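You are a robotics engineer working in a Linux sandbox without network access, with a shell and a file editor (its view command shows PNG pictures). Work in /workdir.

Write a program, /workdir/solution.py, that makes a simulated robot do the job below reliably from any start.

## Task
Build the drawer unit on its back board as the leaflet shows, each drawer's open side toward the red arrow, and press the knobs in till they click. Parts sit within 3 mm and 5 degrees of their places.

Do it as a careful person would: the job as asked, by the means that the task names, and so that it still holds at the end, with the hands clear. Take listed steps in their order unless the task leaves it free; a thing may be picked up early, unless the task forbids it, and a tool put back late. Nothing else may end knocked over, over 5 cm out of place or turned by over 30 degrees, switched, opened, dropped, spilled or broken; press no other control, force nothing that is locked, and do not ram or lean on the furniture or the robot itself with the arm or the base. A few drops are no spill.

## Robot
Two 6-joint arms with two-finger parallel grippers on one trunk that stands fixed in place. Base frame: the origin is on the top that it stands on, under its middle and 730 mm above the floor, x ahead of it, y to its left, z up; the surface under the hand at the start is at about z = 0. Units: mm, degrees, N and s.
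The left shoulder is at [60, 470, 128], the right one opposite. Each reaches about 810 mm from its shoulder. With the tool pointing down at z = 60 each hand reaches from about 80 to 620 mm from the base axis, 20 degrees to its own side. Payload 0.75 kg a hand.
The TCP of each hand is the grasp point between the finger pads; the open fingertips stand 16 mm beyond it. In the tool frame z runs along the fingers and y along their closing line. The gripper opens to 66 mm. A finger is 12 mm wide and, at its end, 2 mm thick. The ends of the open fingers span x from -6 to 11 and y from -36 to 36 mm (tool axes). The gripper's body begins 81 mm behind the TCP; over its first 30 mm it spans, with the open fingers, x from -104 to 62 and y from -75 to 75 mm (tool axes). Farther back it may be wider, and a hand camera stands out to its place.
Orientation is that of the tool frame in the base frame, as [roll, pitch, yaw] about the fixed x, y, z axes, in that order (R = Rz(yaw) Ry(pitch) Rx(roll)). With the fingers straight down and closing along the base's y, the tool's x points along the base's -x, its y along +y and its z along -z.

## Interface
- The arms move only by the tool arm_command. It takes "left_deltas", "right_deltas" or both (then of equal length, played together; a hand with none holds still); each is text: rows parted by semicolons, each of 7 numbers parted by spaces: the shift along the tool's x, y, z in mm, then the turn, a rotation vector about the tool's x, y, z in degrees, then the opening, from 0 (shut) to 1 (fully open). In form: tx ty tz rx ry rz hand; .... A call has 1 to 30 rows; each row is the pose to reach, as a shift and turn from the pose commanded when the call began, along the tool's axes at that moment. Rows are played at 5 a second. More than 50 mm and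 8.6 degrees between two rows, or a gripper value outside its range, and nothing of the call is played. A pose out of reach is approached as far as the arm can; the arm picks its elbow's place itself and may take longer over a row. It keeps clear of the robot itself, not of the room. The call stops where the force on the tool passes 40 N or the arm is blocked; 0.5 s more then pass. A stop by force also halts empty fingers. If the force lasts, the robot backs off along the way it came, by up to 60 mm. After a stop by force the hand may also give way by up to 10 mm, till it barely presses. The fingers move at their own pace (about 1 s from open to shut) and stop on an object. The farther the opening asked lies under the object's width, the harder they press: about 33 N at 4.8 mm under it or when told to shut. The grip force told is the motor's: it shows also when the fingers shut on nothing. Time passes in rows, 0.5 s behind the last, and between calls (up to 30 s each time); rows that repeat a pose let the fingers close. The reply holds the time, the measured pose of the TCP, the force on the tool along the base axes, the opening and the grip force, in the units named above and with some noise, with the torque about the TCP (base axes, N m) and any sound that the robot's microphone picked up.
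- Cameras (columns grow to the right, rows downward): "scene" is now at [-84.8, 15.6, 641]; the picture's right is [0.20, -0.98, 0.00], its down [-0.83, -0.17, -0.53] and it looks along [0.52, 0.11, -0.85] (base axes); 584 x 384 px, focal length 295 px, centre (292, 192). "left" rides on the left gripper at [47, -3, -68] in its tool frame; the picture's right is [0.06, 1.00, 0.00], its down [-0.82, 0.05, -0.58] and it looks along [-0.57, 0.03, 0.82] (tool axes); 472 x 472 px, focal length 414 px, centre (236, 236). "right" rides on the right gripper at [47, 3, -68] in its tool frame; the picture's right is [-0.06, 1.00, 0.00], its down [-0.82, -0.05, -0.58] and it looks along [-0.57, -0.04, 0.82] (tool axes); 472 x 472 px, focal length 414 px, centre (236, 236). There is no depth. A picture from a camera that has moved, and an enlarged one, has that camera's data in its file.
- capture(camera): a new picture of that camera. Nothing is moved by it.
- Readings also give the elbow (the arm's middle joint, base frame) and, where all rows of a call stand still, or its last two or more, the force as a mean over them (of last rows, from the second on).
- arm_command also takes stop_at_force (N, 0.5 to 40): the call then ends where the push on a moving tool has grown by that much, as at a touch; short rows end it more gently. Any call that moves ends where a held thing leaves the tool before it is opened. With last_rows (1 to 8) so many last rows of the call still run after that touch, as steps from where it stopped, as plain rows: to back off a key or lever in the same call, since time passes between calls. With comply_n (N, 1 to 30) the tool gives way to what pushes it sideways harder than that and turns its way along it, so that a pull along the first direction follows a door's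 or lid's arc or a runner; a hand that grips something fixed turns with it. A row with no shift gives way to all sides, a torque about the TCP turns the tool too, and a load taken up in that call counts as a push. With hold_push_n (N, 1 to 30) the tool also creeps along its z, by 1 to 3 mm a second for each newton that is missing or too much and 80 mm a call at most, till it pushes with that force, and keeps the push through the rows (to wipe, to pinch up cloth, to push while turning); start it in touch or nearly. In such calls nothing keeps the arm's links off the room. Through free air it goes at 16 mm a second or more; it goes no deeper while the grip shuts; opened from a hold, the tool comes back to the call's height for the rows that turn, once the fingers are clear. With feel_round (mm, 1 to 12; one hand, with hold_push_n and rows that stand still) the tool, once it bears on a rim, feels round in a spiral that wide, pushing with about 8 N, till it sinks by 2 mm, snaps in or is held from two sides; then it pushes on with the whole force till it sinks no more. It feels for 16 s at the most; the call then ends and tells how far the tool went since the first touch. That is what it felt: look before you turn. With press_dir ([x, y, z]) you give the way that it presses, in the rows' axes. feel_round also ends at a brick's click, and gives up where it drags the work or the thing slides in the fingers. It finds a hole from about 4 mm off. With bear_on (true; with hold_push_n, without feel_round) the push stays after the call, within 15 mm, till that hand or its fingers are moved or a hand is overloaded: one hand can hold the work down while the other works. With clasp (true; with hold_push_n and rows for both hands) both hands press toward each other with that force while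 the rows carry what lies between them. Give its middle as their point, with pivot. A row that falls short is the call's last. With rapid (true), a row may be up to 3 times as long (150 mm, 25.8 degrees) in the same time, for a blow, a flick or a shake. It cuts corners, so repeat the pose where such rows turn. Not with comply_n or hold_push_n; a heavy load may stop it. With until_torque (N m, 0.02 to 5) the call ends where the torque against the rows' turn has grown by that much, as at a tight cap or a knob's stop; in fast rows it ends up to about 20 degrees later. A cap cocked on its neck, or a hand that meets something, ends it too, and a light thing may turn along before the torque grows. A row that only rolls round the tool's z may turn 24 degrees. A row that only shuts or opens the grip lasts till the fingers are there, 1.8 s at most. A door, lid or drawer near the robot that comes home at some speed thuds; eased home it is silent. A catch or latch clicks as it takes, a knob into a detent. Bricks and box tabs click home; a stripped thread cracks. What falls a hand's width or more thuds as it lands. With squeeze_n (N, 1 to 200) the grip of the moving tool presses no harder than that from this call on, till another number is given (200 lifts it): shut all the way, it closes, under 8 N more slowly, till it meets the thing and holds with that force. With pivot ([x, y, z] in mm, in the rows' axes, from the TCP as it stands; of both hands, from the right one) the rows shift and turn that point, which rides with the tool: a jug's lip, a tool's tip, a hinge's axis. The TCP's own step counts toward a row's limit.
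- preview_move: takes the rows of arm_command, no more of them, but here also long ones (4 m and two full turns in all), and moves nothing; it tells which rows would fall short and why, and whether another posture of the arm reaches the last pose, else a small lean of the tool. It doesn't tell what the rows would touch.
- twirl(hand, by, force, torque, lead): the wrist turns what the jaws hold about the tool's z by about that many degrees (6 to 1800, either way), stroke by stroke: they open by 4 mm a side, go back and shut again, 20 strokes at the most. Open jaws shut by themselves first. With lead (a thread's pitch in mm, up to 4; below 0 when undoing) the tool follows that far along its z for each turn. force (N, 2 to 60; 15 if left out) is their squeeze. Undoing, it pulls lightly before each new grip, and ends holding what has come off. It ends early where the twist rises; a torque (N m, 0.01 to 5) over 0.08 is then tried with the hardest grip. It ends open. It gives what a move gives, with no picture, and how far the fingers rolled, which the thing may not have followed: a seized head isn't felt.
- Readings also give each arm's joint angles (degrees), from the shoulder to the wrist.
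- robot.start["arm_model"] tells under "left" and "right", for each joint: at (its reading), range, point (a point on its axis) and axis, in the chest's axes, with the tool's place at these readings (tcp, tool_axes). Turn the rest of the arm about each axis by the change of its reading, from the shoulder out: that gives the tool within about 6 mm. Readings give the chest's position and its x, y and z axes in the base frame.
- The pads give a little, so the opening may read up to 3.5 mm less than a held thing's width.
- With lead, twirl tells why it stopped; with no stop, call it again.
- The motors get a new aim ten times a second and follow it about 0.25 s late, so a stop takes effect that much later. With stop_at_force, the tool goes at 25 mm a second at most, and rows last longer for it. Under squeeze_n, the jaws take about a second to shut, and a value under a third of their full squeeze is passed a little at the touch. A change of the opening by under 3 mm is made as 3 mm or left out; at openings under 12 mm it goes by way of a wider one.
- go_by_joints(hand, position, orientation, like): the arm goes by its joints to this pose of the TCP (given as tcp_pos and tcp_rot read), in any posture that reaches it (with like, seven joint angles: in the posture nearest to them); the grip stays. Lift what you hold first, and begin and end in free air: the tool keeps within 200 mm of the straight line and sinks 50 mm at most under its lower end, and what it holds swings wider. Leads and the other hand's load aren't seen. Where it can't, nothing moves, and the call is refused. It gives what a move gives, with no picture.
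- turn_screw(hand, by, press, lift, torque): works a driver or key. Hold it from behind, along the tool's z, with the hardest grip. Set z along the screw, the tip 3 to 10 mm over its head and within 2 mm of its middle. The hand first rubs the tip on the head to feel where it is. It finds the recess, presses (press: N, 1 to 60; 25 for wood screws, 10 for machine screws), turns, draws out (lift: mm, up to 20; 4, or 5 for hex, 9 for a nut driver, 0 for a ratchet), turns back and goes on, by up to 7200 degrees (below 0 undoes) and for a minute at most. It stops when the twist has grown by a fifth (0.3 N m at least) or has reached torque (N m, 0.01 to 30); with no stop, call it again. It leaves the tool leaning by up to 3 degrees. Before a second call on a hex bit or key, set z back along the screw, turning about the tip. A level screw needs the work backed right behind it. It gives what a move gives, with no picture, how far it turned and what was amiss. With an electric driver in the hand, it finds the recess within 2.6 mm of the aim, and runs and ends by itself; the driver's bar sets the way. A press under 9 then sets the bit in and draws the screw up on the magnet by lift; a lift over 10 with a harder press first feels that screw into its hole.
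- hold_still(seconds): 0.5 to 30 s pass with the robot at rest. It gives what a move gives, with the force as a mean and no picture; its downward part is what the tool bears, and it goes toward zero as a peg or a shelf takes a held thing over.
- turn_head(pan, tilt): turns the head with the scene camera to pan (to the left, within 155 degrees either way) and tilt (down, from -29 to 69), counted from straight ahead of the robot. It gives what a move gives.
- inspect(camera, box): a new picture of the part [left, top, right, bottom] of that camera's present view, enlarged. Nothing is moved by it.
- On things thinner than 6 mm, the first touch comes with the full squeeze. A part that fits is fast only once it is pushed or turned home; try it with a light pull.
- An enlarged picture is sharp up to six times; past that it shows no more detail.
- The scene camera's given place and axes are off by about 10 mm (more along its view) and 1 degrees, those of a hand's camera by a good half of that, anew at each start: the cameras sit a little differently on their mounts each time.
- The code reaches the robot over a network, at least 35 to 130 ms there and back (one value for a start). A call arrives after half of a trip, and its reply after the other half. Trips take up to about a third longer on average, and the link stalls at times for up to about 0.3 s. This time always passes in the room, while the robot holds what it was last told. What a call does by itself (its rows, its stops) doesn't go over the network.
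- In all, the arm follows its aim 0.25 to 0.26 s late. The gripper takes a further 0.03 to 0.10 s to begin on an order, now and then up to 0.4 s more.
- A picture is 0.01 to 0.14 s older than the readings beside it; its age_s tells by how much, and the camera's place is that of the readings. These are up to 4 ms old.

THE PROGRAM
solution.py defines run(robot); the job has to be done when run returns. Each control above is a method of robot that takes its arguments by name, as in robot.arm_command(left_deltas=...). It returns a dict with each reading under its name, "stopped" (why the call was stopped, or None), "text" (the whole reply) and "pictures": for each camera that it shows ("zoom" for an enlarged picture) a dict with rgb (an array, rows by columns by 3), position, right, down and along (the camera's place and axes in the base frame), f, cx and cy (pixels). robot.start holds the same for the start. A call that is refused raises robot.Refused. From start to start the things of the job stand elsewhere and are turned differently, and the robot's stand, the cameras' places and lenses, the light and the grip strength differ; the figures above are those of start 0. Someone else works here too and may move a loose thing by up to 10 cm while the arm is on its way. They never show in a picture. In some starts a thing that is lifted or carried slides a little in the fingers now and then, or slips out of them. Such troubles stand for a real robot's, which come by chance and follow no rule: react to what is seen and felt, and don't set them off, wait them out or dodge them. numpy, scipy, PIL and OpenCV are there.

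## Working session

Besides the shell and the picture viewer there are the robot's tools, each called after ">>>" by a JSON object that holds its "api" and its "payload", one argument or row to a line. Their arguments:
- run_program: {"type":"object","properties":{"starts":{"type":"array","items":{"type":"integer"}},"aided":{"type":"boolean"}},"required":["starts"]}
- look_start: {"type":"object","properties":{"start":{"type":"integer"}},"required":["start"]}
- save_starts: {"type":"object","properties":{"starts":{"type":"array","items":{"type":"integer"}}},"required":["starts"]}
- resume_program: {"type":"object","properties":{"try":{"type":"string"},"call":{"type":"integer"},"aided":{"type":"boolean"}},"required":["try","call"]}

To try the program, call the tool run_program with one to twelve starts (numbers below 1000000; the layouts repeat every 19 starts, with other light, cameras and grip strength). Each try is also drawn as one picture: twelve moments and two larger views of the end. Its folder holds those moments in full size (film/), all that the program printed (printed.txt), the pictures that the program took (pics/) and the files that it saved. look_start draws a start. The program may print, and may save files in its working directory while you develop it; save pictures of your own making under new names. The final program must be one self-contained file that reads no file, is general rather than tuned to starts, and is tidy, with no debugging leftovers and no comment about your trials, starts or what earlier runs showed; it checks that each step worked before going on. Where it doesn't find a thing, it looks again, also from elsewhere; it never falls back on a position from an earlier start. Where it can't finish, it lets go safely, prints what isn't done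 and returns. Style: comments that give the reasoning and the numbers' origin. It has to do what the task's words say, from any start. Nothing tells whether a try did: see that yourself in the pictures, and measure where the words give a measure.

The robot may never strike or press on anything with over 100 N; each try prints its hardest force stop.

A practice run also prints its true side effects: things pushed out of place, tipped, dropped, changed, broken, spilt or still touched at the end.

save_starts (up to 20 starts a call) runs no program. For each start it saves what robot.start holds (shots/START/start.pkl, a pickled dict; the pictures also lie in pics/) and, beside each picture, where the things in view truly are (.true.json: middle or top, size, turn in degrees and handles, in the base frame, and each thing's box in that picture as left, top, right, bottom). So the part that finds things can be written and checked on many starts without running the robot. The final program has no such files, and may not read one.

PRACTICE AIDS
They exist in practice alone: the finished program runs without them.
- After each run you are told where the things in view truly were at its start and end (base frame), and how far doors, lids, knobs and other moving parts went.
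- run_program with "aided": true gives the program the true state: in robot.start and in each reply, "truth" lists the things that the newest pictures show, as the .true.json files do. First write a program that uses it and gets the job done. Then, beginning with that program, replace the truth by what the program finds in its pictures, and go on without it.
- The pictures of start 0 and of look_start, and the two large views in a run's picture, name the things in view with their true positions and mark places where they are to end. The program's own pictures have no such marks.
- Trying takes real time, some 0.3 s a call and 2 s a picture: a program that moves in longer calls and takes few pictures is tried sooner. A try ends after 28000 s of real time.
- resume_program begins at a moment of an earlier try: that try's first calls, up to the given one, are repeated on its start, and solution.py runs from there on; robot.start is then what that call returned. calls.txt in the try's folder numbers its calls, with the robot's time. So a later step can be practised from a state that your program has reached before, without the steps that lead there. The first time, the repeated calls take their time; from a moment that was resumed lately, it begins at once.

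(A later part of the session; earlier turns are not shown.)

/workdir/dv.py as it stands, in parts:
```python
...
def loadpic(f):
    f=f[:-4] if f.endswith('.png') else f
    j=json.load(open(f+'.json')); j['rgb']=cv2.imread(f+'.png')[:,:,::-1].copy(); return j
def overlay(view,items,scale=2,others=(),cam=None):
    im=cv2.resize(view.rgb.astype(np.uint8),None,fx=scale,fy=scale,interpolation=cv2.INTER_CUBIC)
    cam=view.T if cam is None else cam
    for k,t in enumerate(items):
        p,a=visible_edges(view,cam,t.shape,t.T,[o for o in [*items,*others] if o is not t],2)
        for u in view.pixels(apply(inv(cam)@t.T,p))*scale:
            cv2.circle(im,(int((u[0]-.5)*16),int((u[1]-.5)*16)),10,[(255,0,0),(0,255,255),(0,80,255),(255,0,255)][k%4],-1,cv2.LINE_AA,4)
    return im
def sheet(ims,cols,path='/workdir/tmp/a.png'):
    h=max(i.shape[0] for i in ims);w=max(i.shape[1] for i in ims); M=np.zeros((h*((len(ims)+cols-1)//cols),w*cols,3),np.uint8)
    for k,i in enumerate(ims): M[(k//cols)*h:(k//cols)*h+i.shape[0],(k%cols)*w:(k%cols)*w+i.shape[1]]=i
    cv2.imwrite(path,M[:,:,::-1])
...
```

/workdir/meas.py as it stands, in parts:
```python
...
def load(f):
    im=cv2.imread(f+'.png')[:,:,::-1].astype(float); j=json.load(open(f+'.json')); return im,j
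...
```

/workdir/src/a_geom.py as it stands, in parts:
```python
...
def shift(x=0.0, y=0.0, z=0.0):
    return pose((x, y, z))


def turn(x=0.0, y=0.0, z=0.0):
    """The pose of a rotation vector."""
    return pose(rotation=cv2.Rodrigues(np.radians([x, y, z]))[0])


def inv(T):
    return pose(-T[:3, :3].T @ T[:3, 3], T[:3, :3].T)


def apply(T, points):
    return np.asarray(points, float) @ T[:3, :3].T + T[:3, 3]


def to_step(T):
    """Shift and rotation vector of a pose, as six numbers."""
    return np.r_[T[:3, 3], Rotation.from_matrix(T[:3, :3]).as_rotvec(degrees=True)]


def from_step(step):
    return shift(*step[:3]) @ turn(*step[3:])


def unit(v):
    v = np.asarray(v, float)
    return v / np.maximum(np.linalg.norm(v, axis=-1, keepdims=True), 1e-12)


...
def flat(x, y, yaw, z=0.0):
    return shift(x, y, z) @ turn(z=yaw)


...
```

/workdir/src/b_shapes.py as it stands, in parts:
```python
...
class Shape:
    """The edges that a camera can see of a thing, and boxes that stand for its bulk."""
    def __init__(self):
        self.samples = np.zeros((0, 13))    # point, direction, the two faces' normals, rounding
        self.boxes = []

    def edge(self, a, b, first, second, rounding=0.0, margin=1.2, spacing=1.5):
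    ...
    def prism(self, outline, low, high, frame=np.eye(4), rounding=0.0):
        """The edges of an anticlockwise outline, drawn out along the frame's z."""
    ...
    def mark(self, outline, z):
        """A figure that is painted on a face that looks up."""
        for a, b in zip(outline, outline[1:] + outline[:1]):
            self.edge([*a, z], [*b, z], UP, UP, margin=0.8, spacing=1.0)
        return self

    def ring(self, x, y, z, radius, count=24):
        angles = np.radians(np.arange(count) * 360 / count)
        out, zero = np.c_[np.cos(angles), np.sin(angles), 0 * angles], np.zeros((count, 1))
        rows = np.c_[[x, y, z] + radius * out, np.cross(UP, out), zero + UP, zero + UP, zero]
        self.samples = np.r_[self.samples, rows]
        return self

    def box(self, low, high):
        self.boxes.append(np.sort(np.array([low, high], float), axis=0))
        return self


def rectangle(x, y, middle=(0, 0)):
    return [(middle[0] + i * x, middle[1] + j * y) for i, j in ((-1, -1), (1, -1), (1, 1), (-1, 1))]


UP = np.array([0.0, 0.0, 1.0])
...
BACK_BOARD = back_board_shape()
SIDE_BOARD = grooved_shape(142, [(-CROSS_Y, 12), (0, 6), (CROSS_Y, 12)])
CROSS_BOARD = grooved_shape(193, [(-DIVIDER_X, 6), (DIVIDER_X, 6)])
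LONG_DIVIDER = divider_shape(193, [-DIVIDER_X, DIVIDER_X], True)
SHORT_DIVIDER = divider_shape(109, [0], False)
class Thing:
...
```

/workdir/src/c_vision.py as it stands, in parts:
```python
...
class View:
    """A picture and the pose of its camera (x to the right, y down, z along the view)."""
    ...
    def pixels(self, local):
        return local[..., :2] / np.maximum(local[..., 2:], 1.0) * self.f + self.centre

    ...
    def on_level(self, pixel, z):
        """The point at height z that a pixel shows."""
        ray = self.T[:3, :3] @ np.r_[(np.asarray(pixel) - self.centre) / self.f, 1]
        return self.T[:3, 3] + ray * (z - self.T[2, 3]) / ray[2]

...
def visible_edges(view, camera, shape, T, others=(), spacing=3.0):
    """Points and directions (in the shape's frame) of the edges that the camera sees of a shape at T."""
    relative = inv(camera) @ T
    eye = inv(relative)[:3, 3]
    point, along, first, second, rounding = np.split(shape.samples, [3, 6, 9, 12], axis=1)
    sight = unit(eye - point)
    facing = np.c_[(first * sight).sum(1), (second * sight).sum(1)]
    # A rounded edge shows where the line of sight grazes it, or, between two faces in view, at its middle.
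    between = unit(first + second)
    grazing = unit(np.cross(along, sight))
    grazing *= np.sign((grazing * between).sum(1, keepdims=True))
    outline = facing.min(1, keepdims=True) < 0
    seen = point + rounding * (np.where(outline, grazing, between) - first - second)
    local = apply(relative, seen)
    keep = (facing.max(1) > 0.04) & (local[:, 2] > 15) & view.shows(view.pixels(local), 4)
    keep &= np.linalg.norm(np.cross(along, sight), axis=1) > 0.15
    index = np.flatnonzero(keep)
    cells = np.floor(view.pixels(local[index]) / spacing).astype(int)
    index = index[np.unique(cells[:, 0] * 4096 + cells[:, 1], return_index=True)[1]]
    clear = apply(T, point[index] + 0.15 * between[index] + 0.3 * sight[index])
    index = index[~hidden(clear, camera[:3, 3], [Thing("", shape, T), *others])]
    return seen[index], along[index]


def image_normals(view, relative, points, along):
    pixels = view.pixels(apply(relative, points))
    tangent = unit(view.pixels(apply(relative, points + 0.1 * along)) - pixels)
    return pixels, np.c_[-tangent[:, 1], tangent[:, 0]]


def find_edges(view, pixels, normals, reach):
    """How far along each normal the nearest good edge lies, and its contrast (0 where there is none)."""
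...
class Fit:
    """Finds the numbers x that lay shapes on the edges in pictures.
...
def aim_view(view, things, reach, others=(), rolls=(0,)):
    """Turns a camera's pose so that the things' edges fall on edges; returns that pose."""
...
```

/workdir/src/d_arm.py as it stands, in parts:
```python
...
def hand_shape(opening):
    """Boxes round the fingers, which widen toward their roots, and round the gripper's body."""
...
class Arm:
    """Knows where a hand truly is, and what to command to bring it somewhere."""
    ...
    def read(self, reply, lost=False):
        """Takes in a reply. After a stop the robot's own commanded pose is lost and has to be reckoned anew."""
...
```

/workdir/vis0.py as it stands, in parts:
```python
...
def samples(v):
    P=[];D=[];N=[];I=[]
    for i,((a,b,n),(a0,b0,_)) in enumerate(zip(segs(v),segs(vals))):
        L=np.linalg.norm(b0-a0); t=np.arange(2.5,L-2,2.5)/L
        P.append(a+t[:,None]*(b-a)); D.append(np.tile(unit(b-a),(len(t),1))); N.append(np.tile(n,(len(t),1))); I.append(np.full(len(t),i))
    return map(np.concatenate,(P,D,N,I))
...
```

View /workdir/tmp/m1.png

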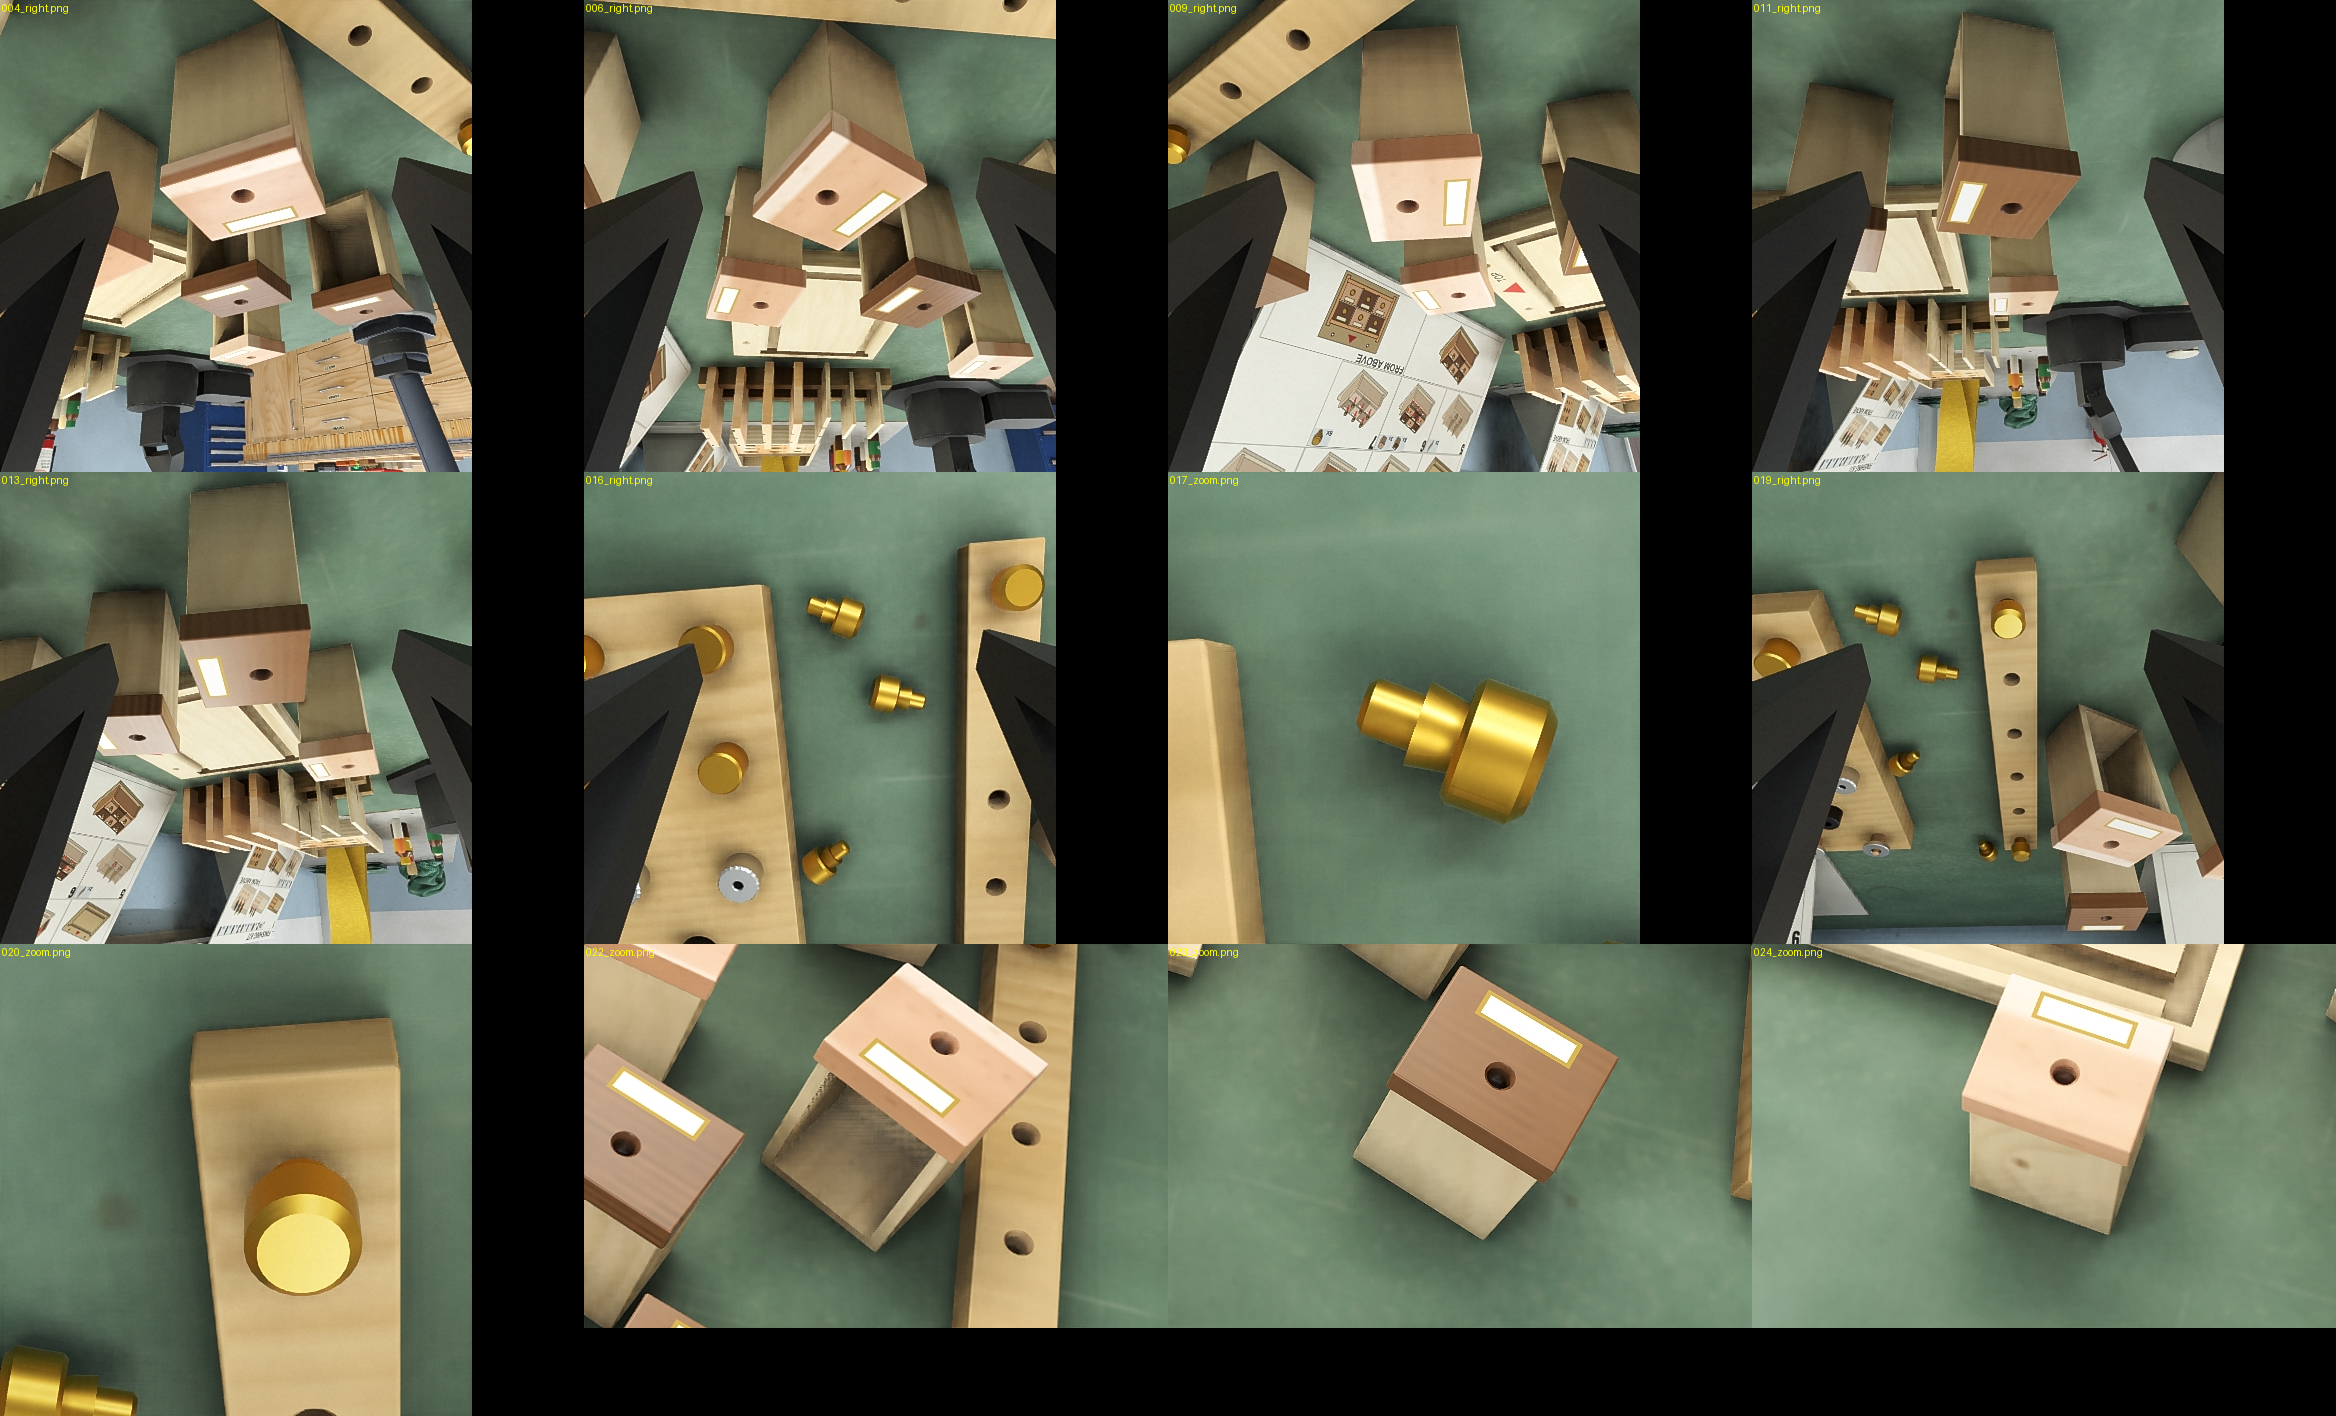

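```bash
cd /workdir && cat > pfit.py <<'EOF'
exec(open('dv.py').read())
def pfit(make,p0,psig,items,reaches=(8,6,4,2.5,1.5,1.5)):
    """items: (view,T,others). own camera per item; shape parameters shared"""
    p=np.array(p0,float); cams=[v.T for v,_,_ in items]
    for reach in reaches:
        S=make(p); dS=[(make(p+1e-4*e).samples[:,:3]-S.samples[:,:3])/1e-4 for e in np.eye(len(p))]
        data=[]
        for (v,T,oth),cam in zip(items,cams):
            pts,al=visible_edges(v,cam,S,T,oth)
            idx=np.linalg.norm(pts[:,None]-S.samples[None,:,:3],axis=2)+5*(1-abs(al@S.samples[:,3:6].T)); idx=idx.argmin(1)
            px,nm=image_normals(v,inv(cam)@T,pts,al); o,c=find_edges(v,px,nm,reach); g=c>0
            data.append((pts[g],np.array([d[idx[g]] for d in dS]),(px+o[:,None]*nm)[g],nm[g],len(pts)))
        def res(x):
            dp=x[:len(p)]; out=[]
            for k,((v,T,_),cam,(pts,D,px,nm,_)) in enumerate(zip(items,cams,data)):
                C=cam@from_step(x[len(p)+6*k:][:6]); out.append(((v.pixels(apply(inv(C)@T,pts+np.tensordot(dp,D,1)))-px)*nm).sum(1))
            return np.concatenate(out+[(p+dp-p0)/psig*.3,x[len(p):]/30])
        r=least_squares(res,np.zeros(len(p)+6*len(items)),loss='cauchy',f_scale=max(.35,reach/4))
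        p=p+r.x[:len(p)]; cams=[c@from_step(r.x[len(p)+6*k:][:6]) for k,c in enumerate(cams)]
    print('inliers',(abs(r.fun)<.6).mean().round(2),[len(d[0]) for d in data],[d[4] for d in data])
    print('err',np.sqrt(np.diag(np.linalg.inv(r.jac.T@r.jac)))[:len(p)])
    return p,cams
EOF
cat > t6.py <<'EOF'
exec(open('pfit.py').read())
def make(p):
    t,w,d0,d1,H,lx,l0,l1,hr,hy,wall=p; S=Shape()
    S.prism(rectangle(30.5,25.5),H-t,H,rounding=.6); S.box([-30.5,-25.5,H-t],[30.5,25.5,H])
    S.prism([(-w,-d0),(w,-d0),(w,d1),(-w,d1)],0,H-t,rounding=.6); S.box([-w,-d0,0],[w,d1,H-t])
    S.mark([(-lx,l0),(lx,l0),(lx,l1),(-lx,l1)],H); S.ring(0,hy,H,hr,48)
    for s in(1,-1): S.edge([s*(w-wall),d1,3],[s*(w-wall),d1,H-t],[0,1,0],[0,1,0])
    return S
p0=[14,28,23,23,88.5,17,12,19.5,5,0,3]
f='runs/013_start7/pics/'
A=flat(335,-156,59);B=flat(176,-92,-109);C=flat(168,64,-94)
items=[]
for n,T in [('004_right',A),('006_right',A),('009_right',A),('011_right',B),('013_right',B),('022_zoom',A),('023_zoom',B),('024_zoom',C)]:
    v=View(loadpic(f+n)); th=Thing('d',make(p0),T); v.T=aim_view(v,[th],70,rolls=(-6,-3,0,3,6))
    ft=Fit([(v,th.shape,lambda x:(v.T@from_step(x),T),())],[10,10,20,3,3,3],(16,12,8,5,3)); v.T=v.T@from_step(ft.x); items.append((v,T,()))
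p,cams=pfit(make,p0,np.array([3,3,3,3,1,3,3,3,2,2,2]),items)
print(dict(zip('t w d0 d1 H lx l0 l1 hr hy wall'.split(),p.round(2))))
sheet([overlay(v,[Thing('d',make(p),T)],1,cam=c) for (v,T,_),c in zip(items,cams)],4)
EOF
python3 t6.py
```

```text
inliers 0.91 [446, 434, 323, 471, 327, 558, 406, 446] [447, 439, 325, 472, 329, 565, 406, 460]
err [0.07 0.03 0.09 0.08 0.21 0.06 0.06 0.06 0.06 0.08 0.07]
{'t': np.float64(12.71), 'w': np.float64(28.39), 'd0': np.float64(23.59), 'd1': np.float64(23.48), 'H': np.float64(88.17), 'lx': np.float64(16.43), 'l0': np.float64(12.59), 'l1': np.float64(20.68), 'hr': np.float64(5.1), 'hy': np.float64(-4.96), 'wall': np.float64(5.08)}
```

View /workdir/tmp/a.png

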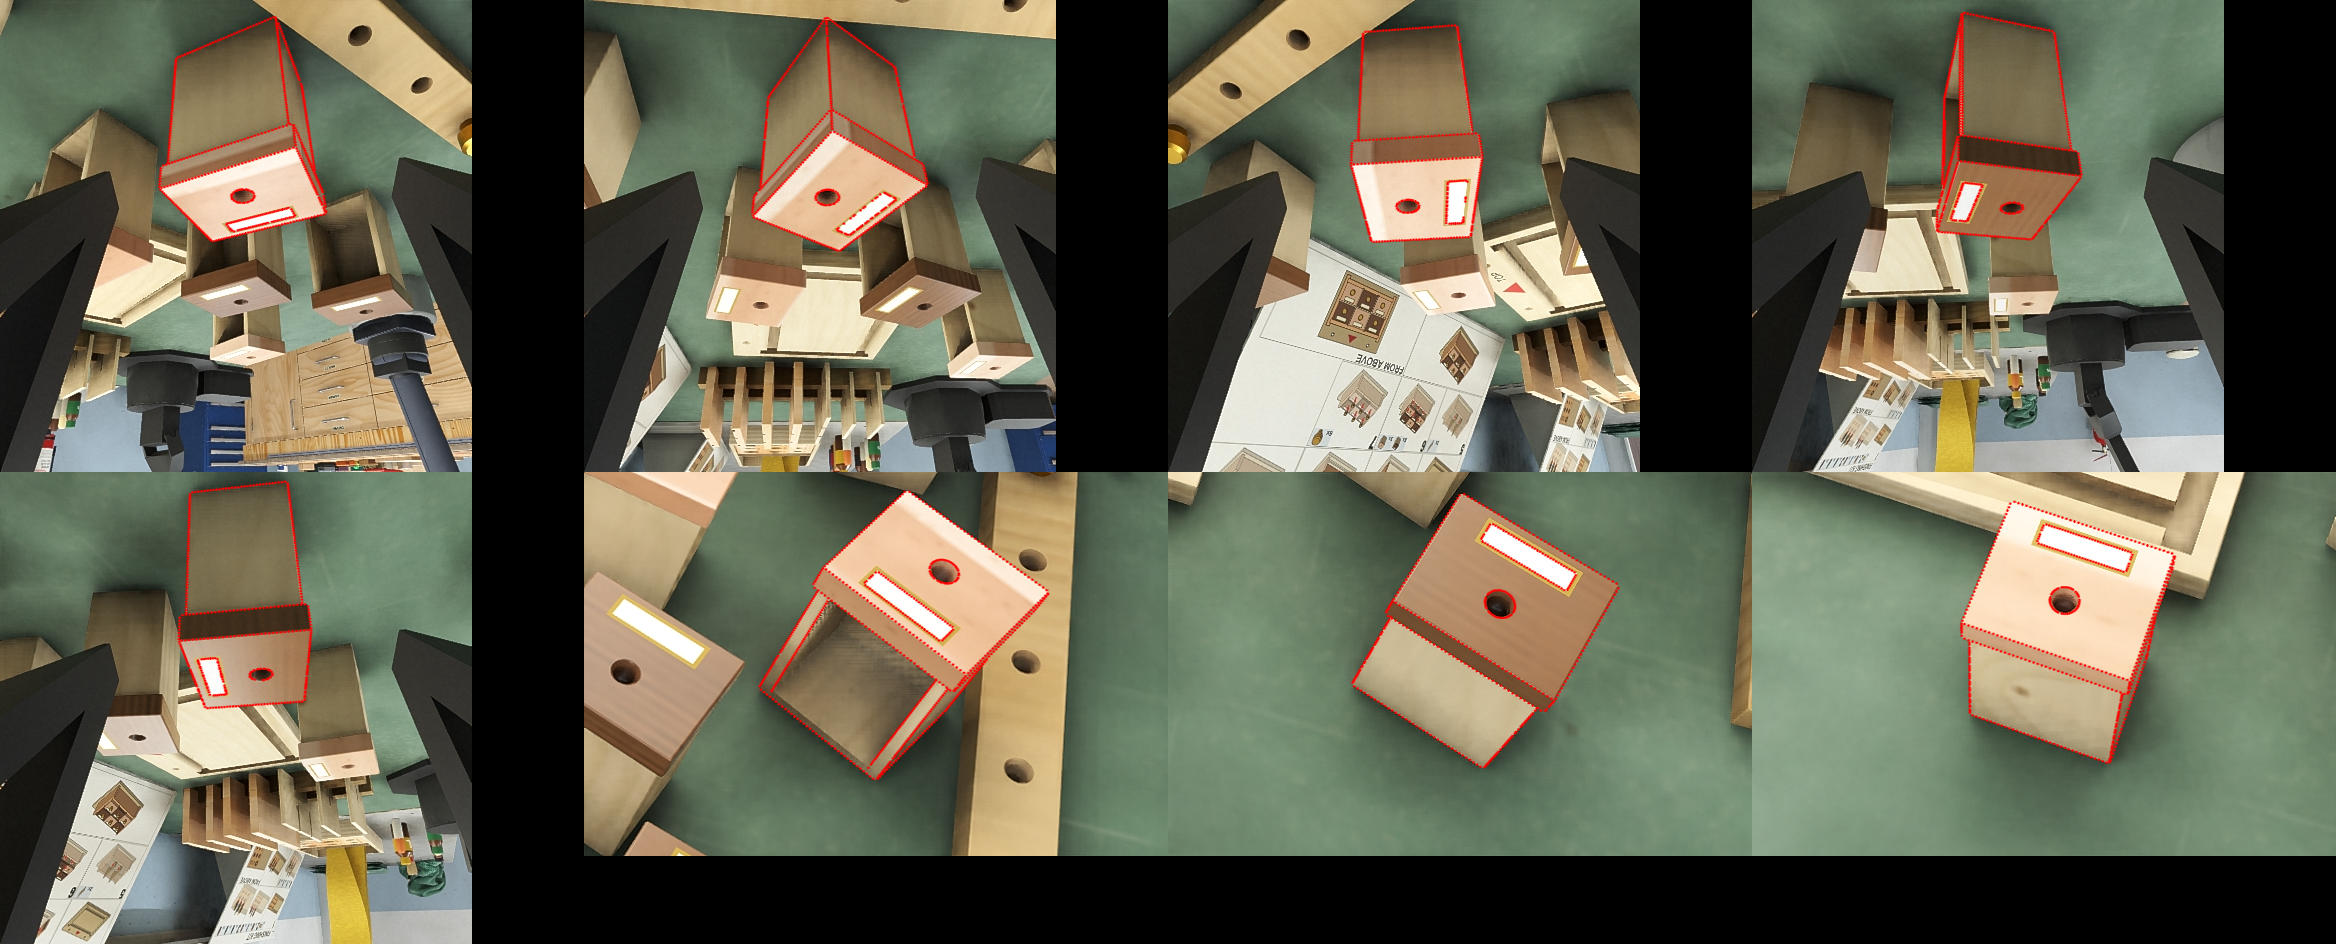

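```bash
cd /workdir && python3 - <<'EOF'
p='/workdir/src/b_shapes.py'; s=open(p).read()
s=s.replace('''    def box(self, low, high):''','''    def lathe(self, profile, count=36):
        """A body turned about z from (radius, z) corners. Its lengthwise edges count only as outlines."""
        corners = np.array(profile, float)
        sides = unit(np.diff(corners, axis=0))
        normals = np.r_[[-UP], np.c_[sides[:, 1], 0 * sides[:, 1], -sides[:, 0]], [UP]]
        points = np.c_[corners[:, 0], 0 * corners[:, 0], corners[:, 1]]
        section, before, after = Shape(), turn(z=-180 / count), turn(z=180 / count)
        for k, point in enumerate(points):
            if k and sides[k - 1, 1] > 0:
                section.edge(points[k - 1], point, apply(before, normals[k]), apply(after, normals[k]), -1, 0.5, 0.8)
            if np.cross(normals[k + 1], normals[k])[1] > 0:     # an outer corner
                section.samples = np.r_[section.samples, [[*point, 0, 1, 0, *normals[k], *normals[k + 1], 0]]]
        for k in range(count):
            turned = apply(turn(z=k * 360 / count), section.samples[:, :12].reshape(-1, 3)).reshape(-1, 12)
            self.samples = np.r_[self.samples, np.c_[turned, section.samples[:, 12]]]
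        return self

    def box(self, low, high):''')
s=s.replace("# point, direction, the two faces' normals, rounding","# point, direction, the two faces' normals, rounding (-1: smooth)")
open(p,'w').write(s)
p='/workdir/src/c_vision.py'; s=open(p).read()
s=s.replace("seen = point + rounding * (","seen = point + np.maximum(rounding, 0) * (")
s=s.replace("    keep = (facing.max(1) > 0.04) & (local","    keep = np.where(rounding < 0, outline & (facing.max(1, keepdims=True) > 0), facing.max(1, keepdims=True) > 0.04)[:, 0]\n    keep &= (local")
open(p,'w').write(s)
EOF
cat > t6.py <<'EOF'
exec(open('pfit.py').read())
def make(p):
    r0,c0,rp,lp,rn0,rn1,zh,rb,cb,ct,rt=p
    S=Shape().lathe([(r0,0),(rp,c0),(rp,lp),(rn0,lp),(rn1,zh),(rb,zh),(9,zh+cb),(9,26-ct),(rt,26)],72)
    return S.box([-6.3,-6.3,15],[6.3,6.3,25]).box([-8.3,-3.4,16],[8.3,3.4,24]).box([-3.4,-8.3,16],[3.4,8.3,24])
p0=[3,1,4,8,5.2,4.5,14,7.5,1.5,1.8,7.2]
f='runs/013_start7/pics/'
items=[]
for n,T in [('017_zoom',flat(215,-290,-114,9)@turn(y=-90)@shift(z=-13))]:
  for flip in (0,180):
    v=View(loadpic(f+n)); T2=T@shift(z=13)@turn(y=flip)@shift(z=-13); th=Thing('d',make(p0),T2); v.T=aim_view(v,[th],120,rolls=(-6,-3,0,3,6))
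    ft=Fit([(v,th.shape,lambda x:(v.T@from_step(x),T2),())],[10,10,20,3,3,3],(16,12,8,5,3)); v.T=v.T@from_step(ft.x); items.append((ft.share,(v,T2,()))); print(flip,ft.share)
items=[max(items,key=lambda i:i[0])[1]]
p,cams=pfit(make,p0,np.ones(11),items,(4,3,2,2))
print(dict(zip('r0,c0,rp,lp,rn0,rn1,zh,rb,cb,ct,rt'.split(','),p.round(2).tolist())))
ims=[overlay(v,[Thing('d',make(p),T)],2,cam=c)[300:800,300:850] for (v,T,_),c in zip(items,cams)]
# fixtures
shapes=[SHORT_DIVIDER]*2+[LONG_DIVIDER]+[CROSS_BOARD]*2+[SIDE_BOARD]*2
def scene_cam(n):
    fs=sorted(glob.glob(f'runs/012_start{n}/pics/*zoom.png')); th=json.load(open(f'shots/{n}/pics/000_scene.true.json'))['things']
    b=th[0]; ry=th[1]['centre'][1]; B=flat(*b['centre'][:2],b['yaw'],18)@shift(y=-12.5)
    rack=[Thing('b',s,flat(207+41*i,ry,-90,8)) for i,s in enumerate(shapes)]
    vb=View(loadpic(fs[4])); vr=View(loadpic(fs[3])); st=aim_view(vb,[Thing('b',BACK_BOARD,B)],90,rolls=(-3,-1.5,0,1.5,3))
    f=Fit([(vb,BACK_BOARD,lambda x:(st@from_step(x),B),())],[15,15,25,2,2,2],(16,10,7,4,2.5,1.5)); st=st@from_step(f.x)
    links=[(vb,BACK_BOARD,lambda x:(st@from_step(x[:6]),B@flat(*x[6:])),())]+[(vr,t.shape,lambda x,t=t:(st@from_step(x[:6]),t.T),[o for o in rack if o is not t]) for t in rack]
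    f=Fit(links,[15,15,25,2,2,2,.4,.4,.4],(10,7,4,2.5,1.5)); return st@from_step(f.x[:6]),B@flat(*f.x[6:]),ry,f.share
C={n:scene_cam(n) for n in (0,1,2,4,6,7,10,12,14,16)}; pickle.dump(C,open('tmp/cams.pkl','wb')); print([round(c[3],2) for c in C.values()])
v=View(loadpic(glob.glob('runs/012_start10/pics/*[1-9]_scene.png')[0]),C[10][0])
ims.append(cv2.resize(v.rgb.astype(np.uint8)[:330,150:],None,fx=3,fy=3,interpolation=cv2.INTER_CUBIC))
sheet(ims[::-1],2)
EOF
python3 t6.py
```

```text
0 0.6776859504132231
180 0.22857142857142856
inliers 0.95 [241] [245]
err [0.29 0.06 0.04 0.05 0.13 0.13 0.05 0.32 0.04 0.05 0.29]
{'r0': 2.84, 'c0': 0.99, 'rp': 3.96, 'lp': 7.97, 'rn0': 6.06, 'rn1': 5.07, 'zh': 13.96, 'rb': 7.88, 'cb': 1.01, 'ct': 2.0, 'rt': 6.82}
[np.float64(0.96), np.float64(0.94), np.float64(0.94), np.float64(0.96), np.float64(0.93), np.float64(0.93), np.float64(0.93), np.float64(0.94), np.float64(0.97), np.float64(0.94)]
```

View /workdir/tmp/a.png

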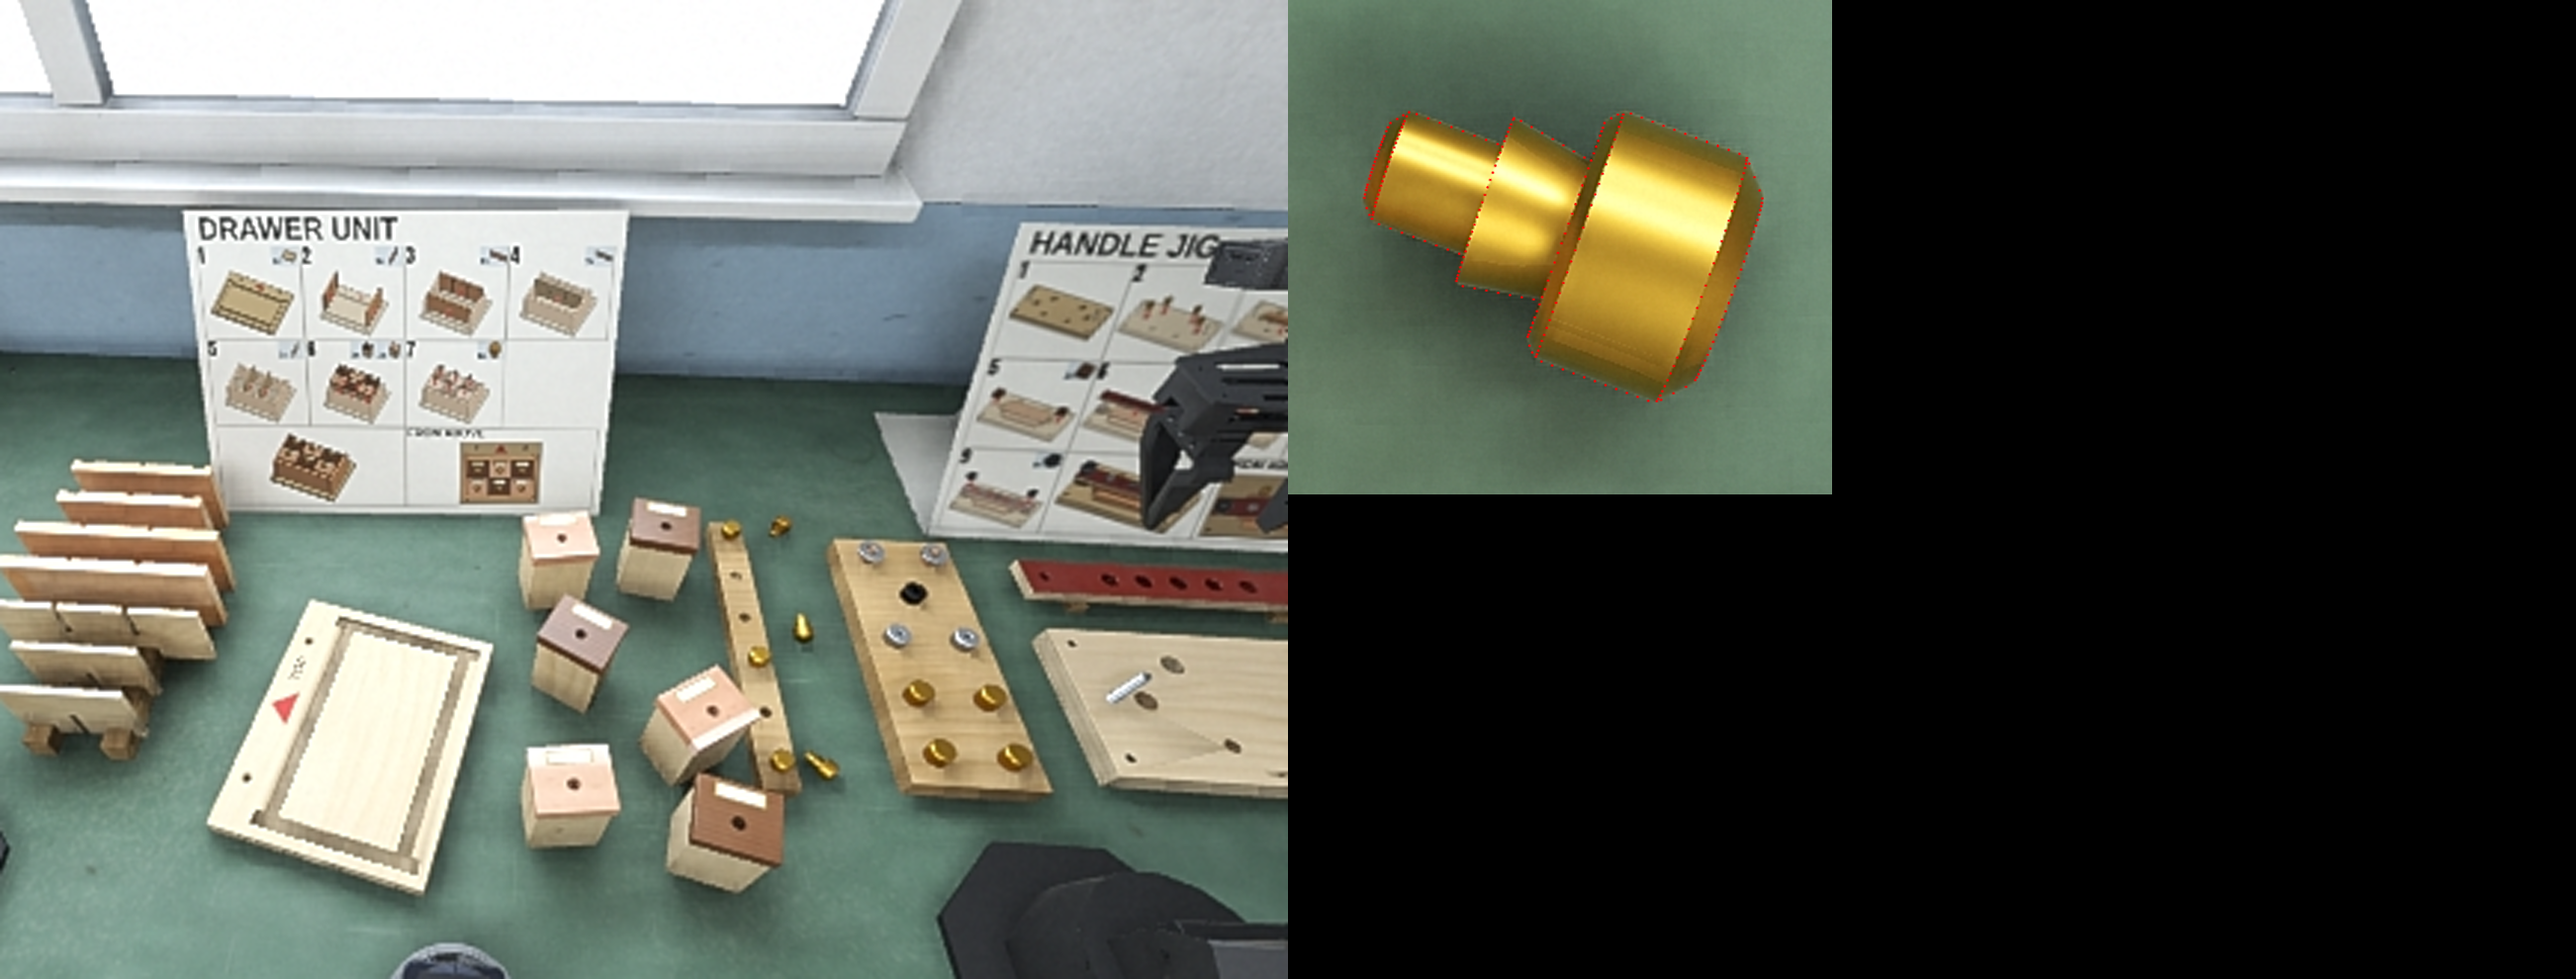

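```bash
cd /workdir && cat > t6.py <<'EOF'
exec(open('pfit.py').read())
C=pickle.load(open('tmp/cams.pkl','rb'))
v=View(loadpic(glob.glob('runs/012_start10/pics/*[1-9]_scene.png')[0]),C[10][0])
P=lambda x,y:np.array([x*1.011/3+150,y*1.011/3])
BL,BR=v.on_level(P(232,512),0),v.on_level(P(598,515),0); print(BL,BR,np.linalg.norm(BL-BR))
e=unit(BL-BR)
for b,t in((BL,P(184,211)),(BR,P(628,211))):
    r=v.on_level(t,0)-v.T[:3,3]; print(v.T[:3,3]+r*((b-v.T[:3,3])@e)/(r@e))
b=v.on_level(P(925,533),0); r=v.on_level(P(1020,223),0)-v.T[:3,3]; print('right',b,v.T[:3,3]+r*(b-v.T[:3,3])[1]/r[1],v.on_level(P(1287,550),0))
print([v.on_level(P(*p),24) for p in[(835,541),(945,543),(1052,792),(910,790)]])
def make(p):
    x0,x1,w,h,r,j0,j1,ja,jb,jh=p; S=Shape().prism([(x0,-w),(x1,-w),(x1,w),(x0,w)],0,h,rounding=.6).box([x0,-w,0],[x1,w,h])
    for k in range(6): S.ring(-125+50*k,0,h,r)
    return S.prism([(j0,jb),(j1,jb),(j1,ja),(j0,ja)],0,jh,rounding=.6).box([j0,jb,0],[j1,ja,jh])
p0=[-143,143,15,18,5,-145,115,-100,-200,24]
items=[]
for n in (0,1,6,16,10):
    T=shift(335,C[n][2]-600,0)
    v=View(loadpic(sorted(glob.glob(f'runs/012_start{n}/pics/*zoom.png'))[2]),C[n][0]); items.append((v,T,()))
    for f in sorted(glob.glob(f'runs/012_start{n}/pics/*right.png'))[1:3]:
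        v=View(loadpic(f)); v.T=aim_view(v,[Thing('',make(p0),T)],40,rolls=(-6,-4,-2,0,2,4,6)); items.append((v,T,[Thing('',hand_shape(66),v.T@inv(Arm('right',pickle.load(open('shots/0/start.pkl','rb'))).mount))]))
p,cams=pfit(make,p0,np.array([5,5,3,1,1,9,9,9,9,5]),items,(20,14,10,8,6,4,2.5,1.5))
print(dict(zip('x0,x1,w,h,r,j0,j1,ja,jb,jh'.split(','),p.round(2).tolist())))
print([to_step(inv(i[0].T)@c) for i,c in list(zip(items,cams))[::3]])
sheet([overlay(v,[Thing('d',make(p),T)],1,cam=c,others=o) for (v,T,o),c in zip(items,cams)][:6],3)
EOF
python3 t6.py
```

```text
[478.27 268.38   0.  ] [ 498.51 -136.77    0.  ] 405.6526443790548
[585.65 273.74 285.85]
[ 646.79 -129.36  263.29]
right [ 494.09 -483.22    0.  ] [ 645.28 -483.22  261.35] [ 493.5  -848.19    0.  ]
[array([ 456.64, -370.3 ,   24.  ]), array([ 460.82, -480.44,   24.  ]), array([ 200.31, -478.95,   24.  ]), array([ 194.22, -365.29,   24.  ])]Traceback (most recent call last):
  File "/workdir/t6.py", line 22, in <module>
    p,cams=pfit(make,p0,np.array([5,5,3,1,1,9,9,9,9,5]),items,(20,14,10,8,6,4,2.5,1.5))
           ~~~~^^^^^^^^^^^^^^^^^^^^^^^^^^^^^^^^^^^^^^^^^^^^^^^^^^^^^^^^^^^^^^^^^^^^^^^^
  File "<string>", line 11, in pfit
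  File "/workdir/src/c_vision.py", line 100, in find_edges
    profile = sum(view.colours(line + k * sideways) for k in (-1.2, 0, 1.2)) / 3
              ~~~^^^^^^^^^^^^^^^^^^^^^^^^^^^^^^^^^^^^^^^^^^^^^^^^^^^^^^^^^^^
  File "/workdir/src/c_vision.py", line 100, in <genexpr>
    profile = sum(view.colours(line + k * sideways) for k in (-1.2, 0, 1.2)) / 3
                  ~~~~~~~~~~~~^^^^^^^^^^^^^^^^^^^^^
  File "/workdir/src/c_vision.py", line 33, in colours
    found = cv2.remap(self.rgb, at[..., 0], at[..., 1], cv2.INTER_CUBIC, borderMode=cv2.BORDER_REPLICATE)
cv2.error: OpenCV(4.12.0) /io/opencv/modules/imgproc/src/imgwarp.cpp:1703: error: (-215:Assertion failed) !_map1.empty() in function 'remap'
```

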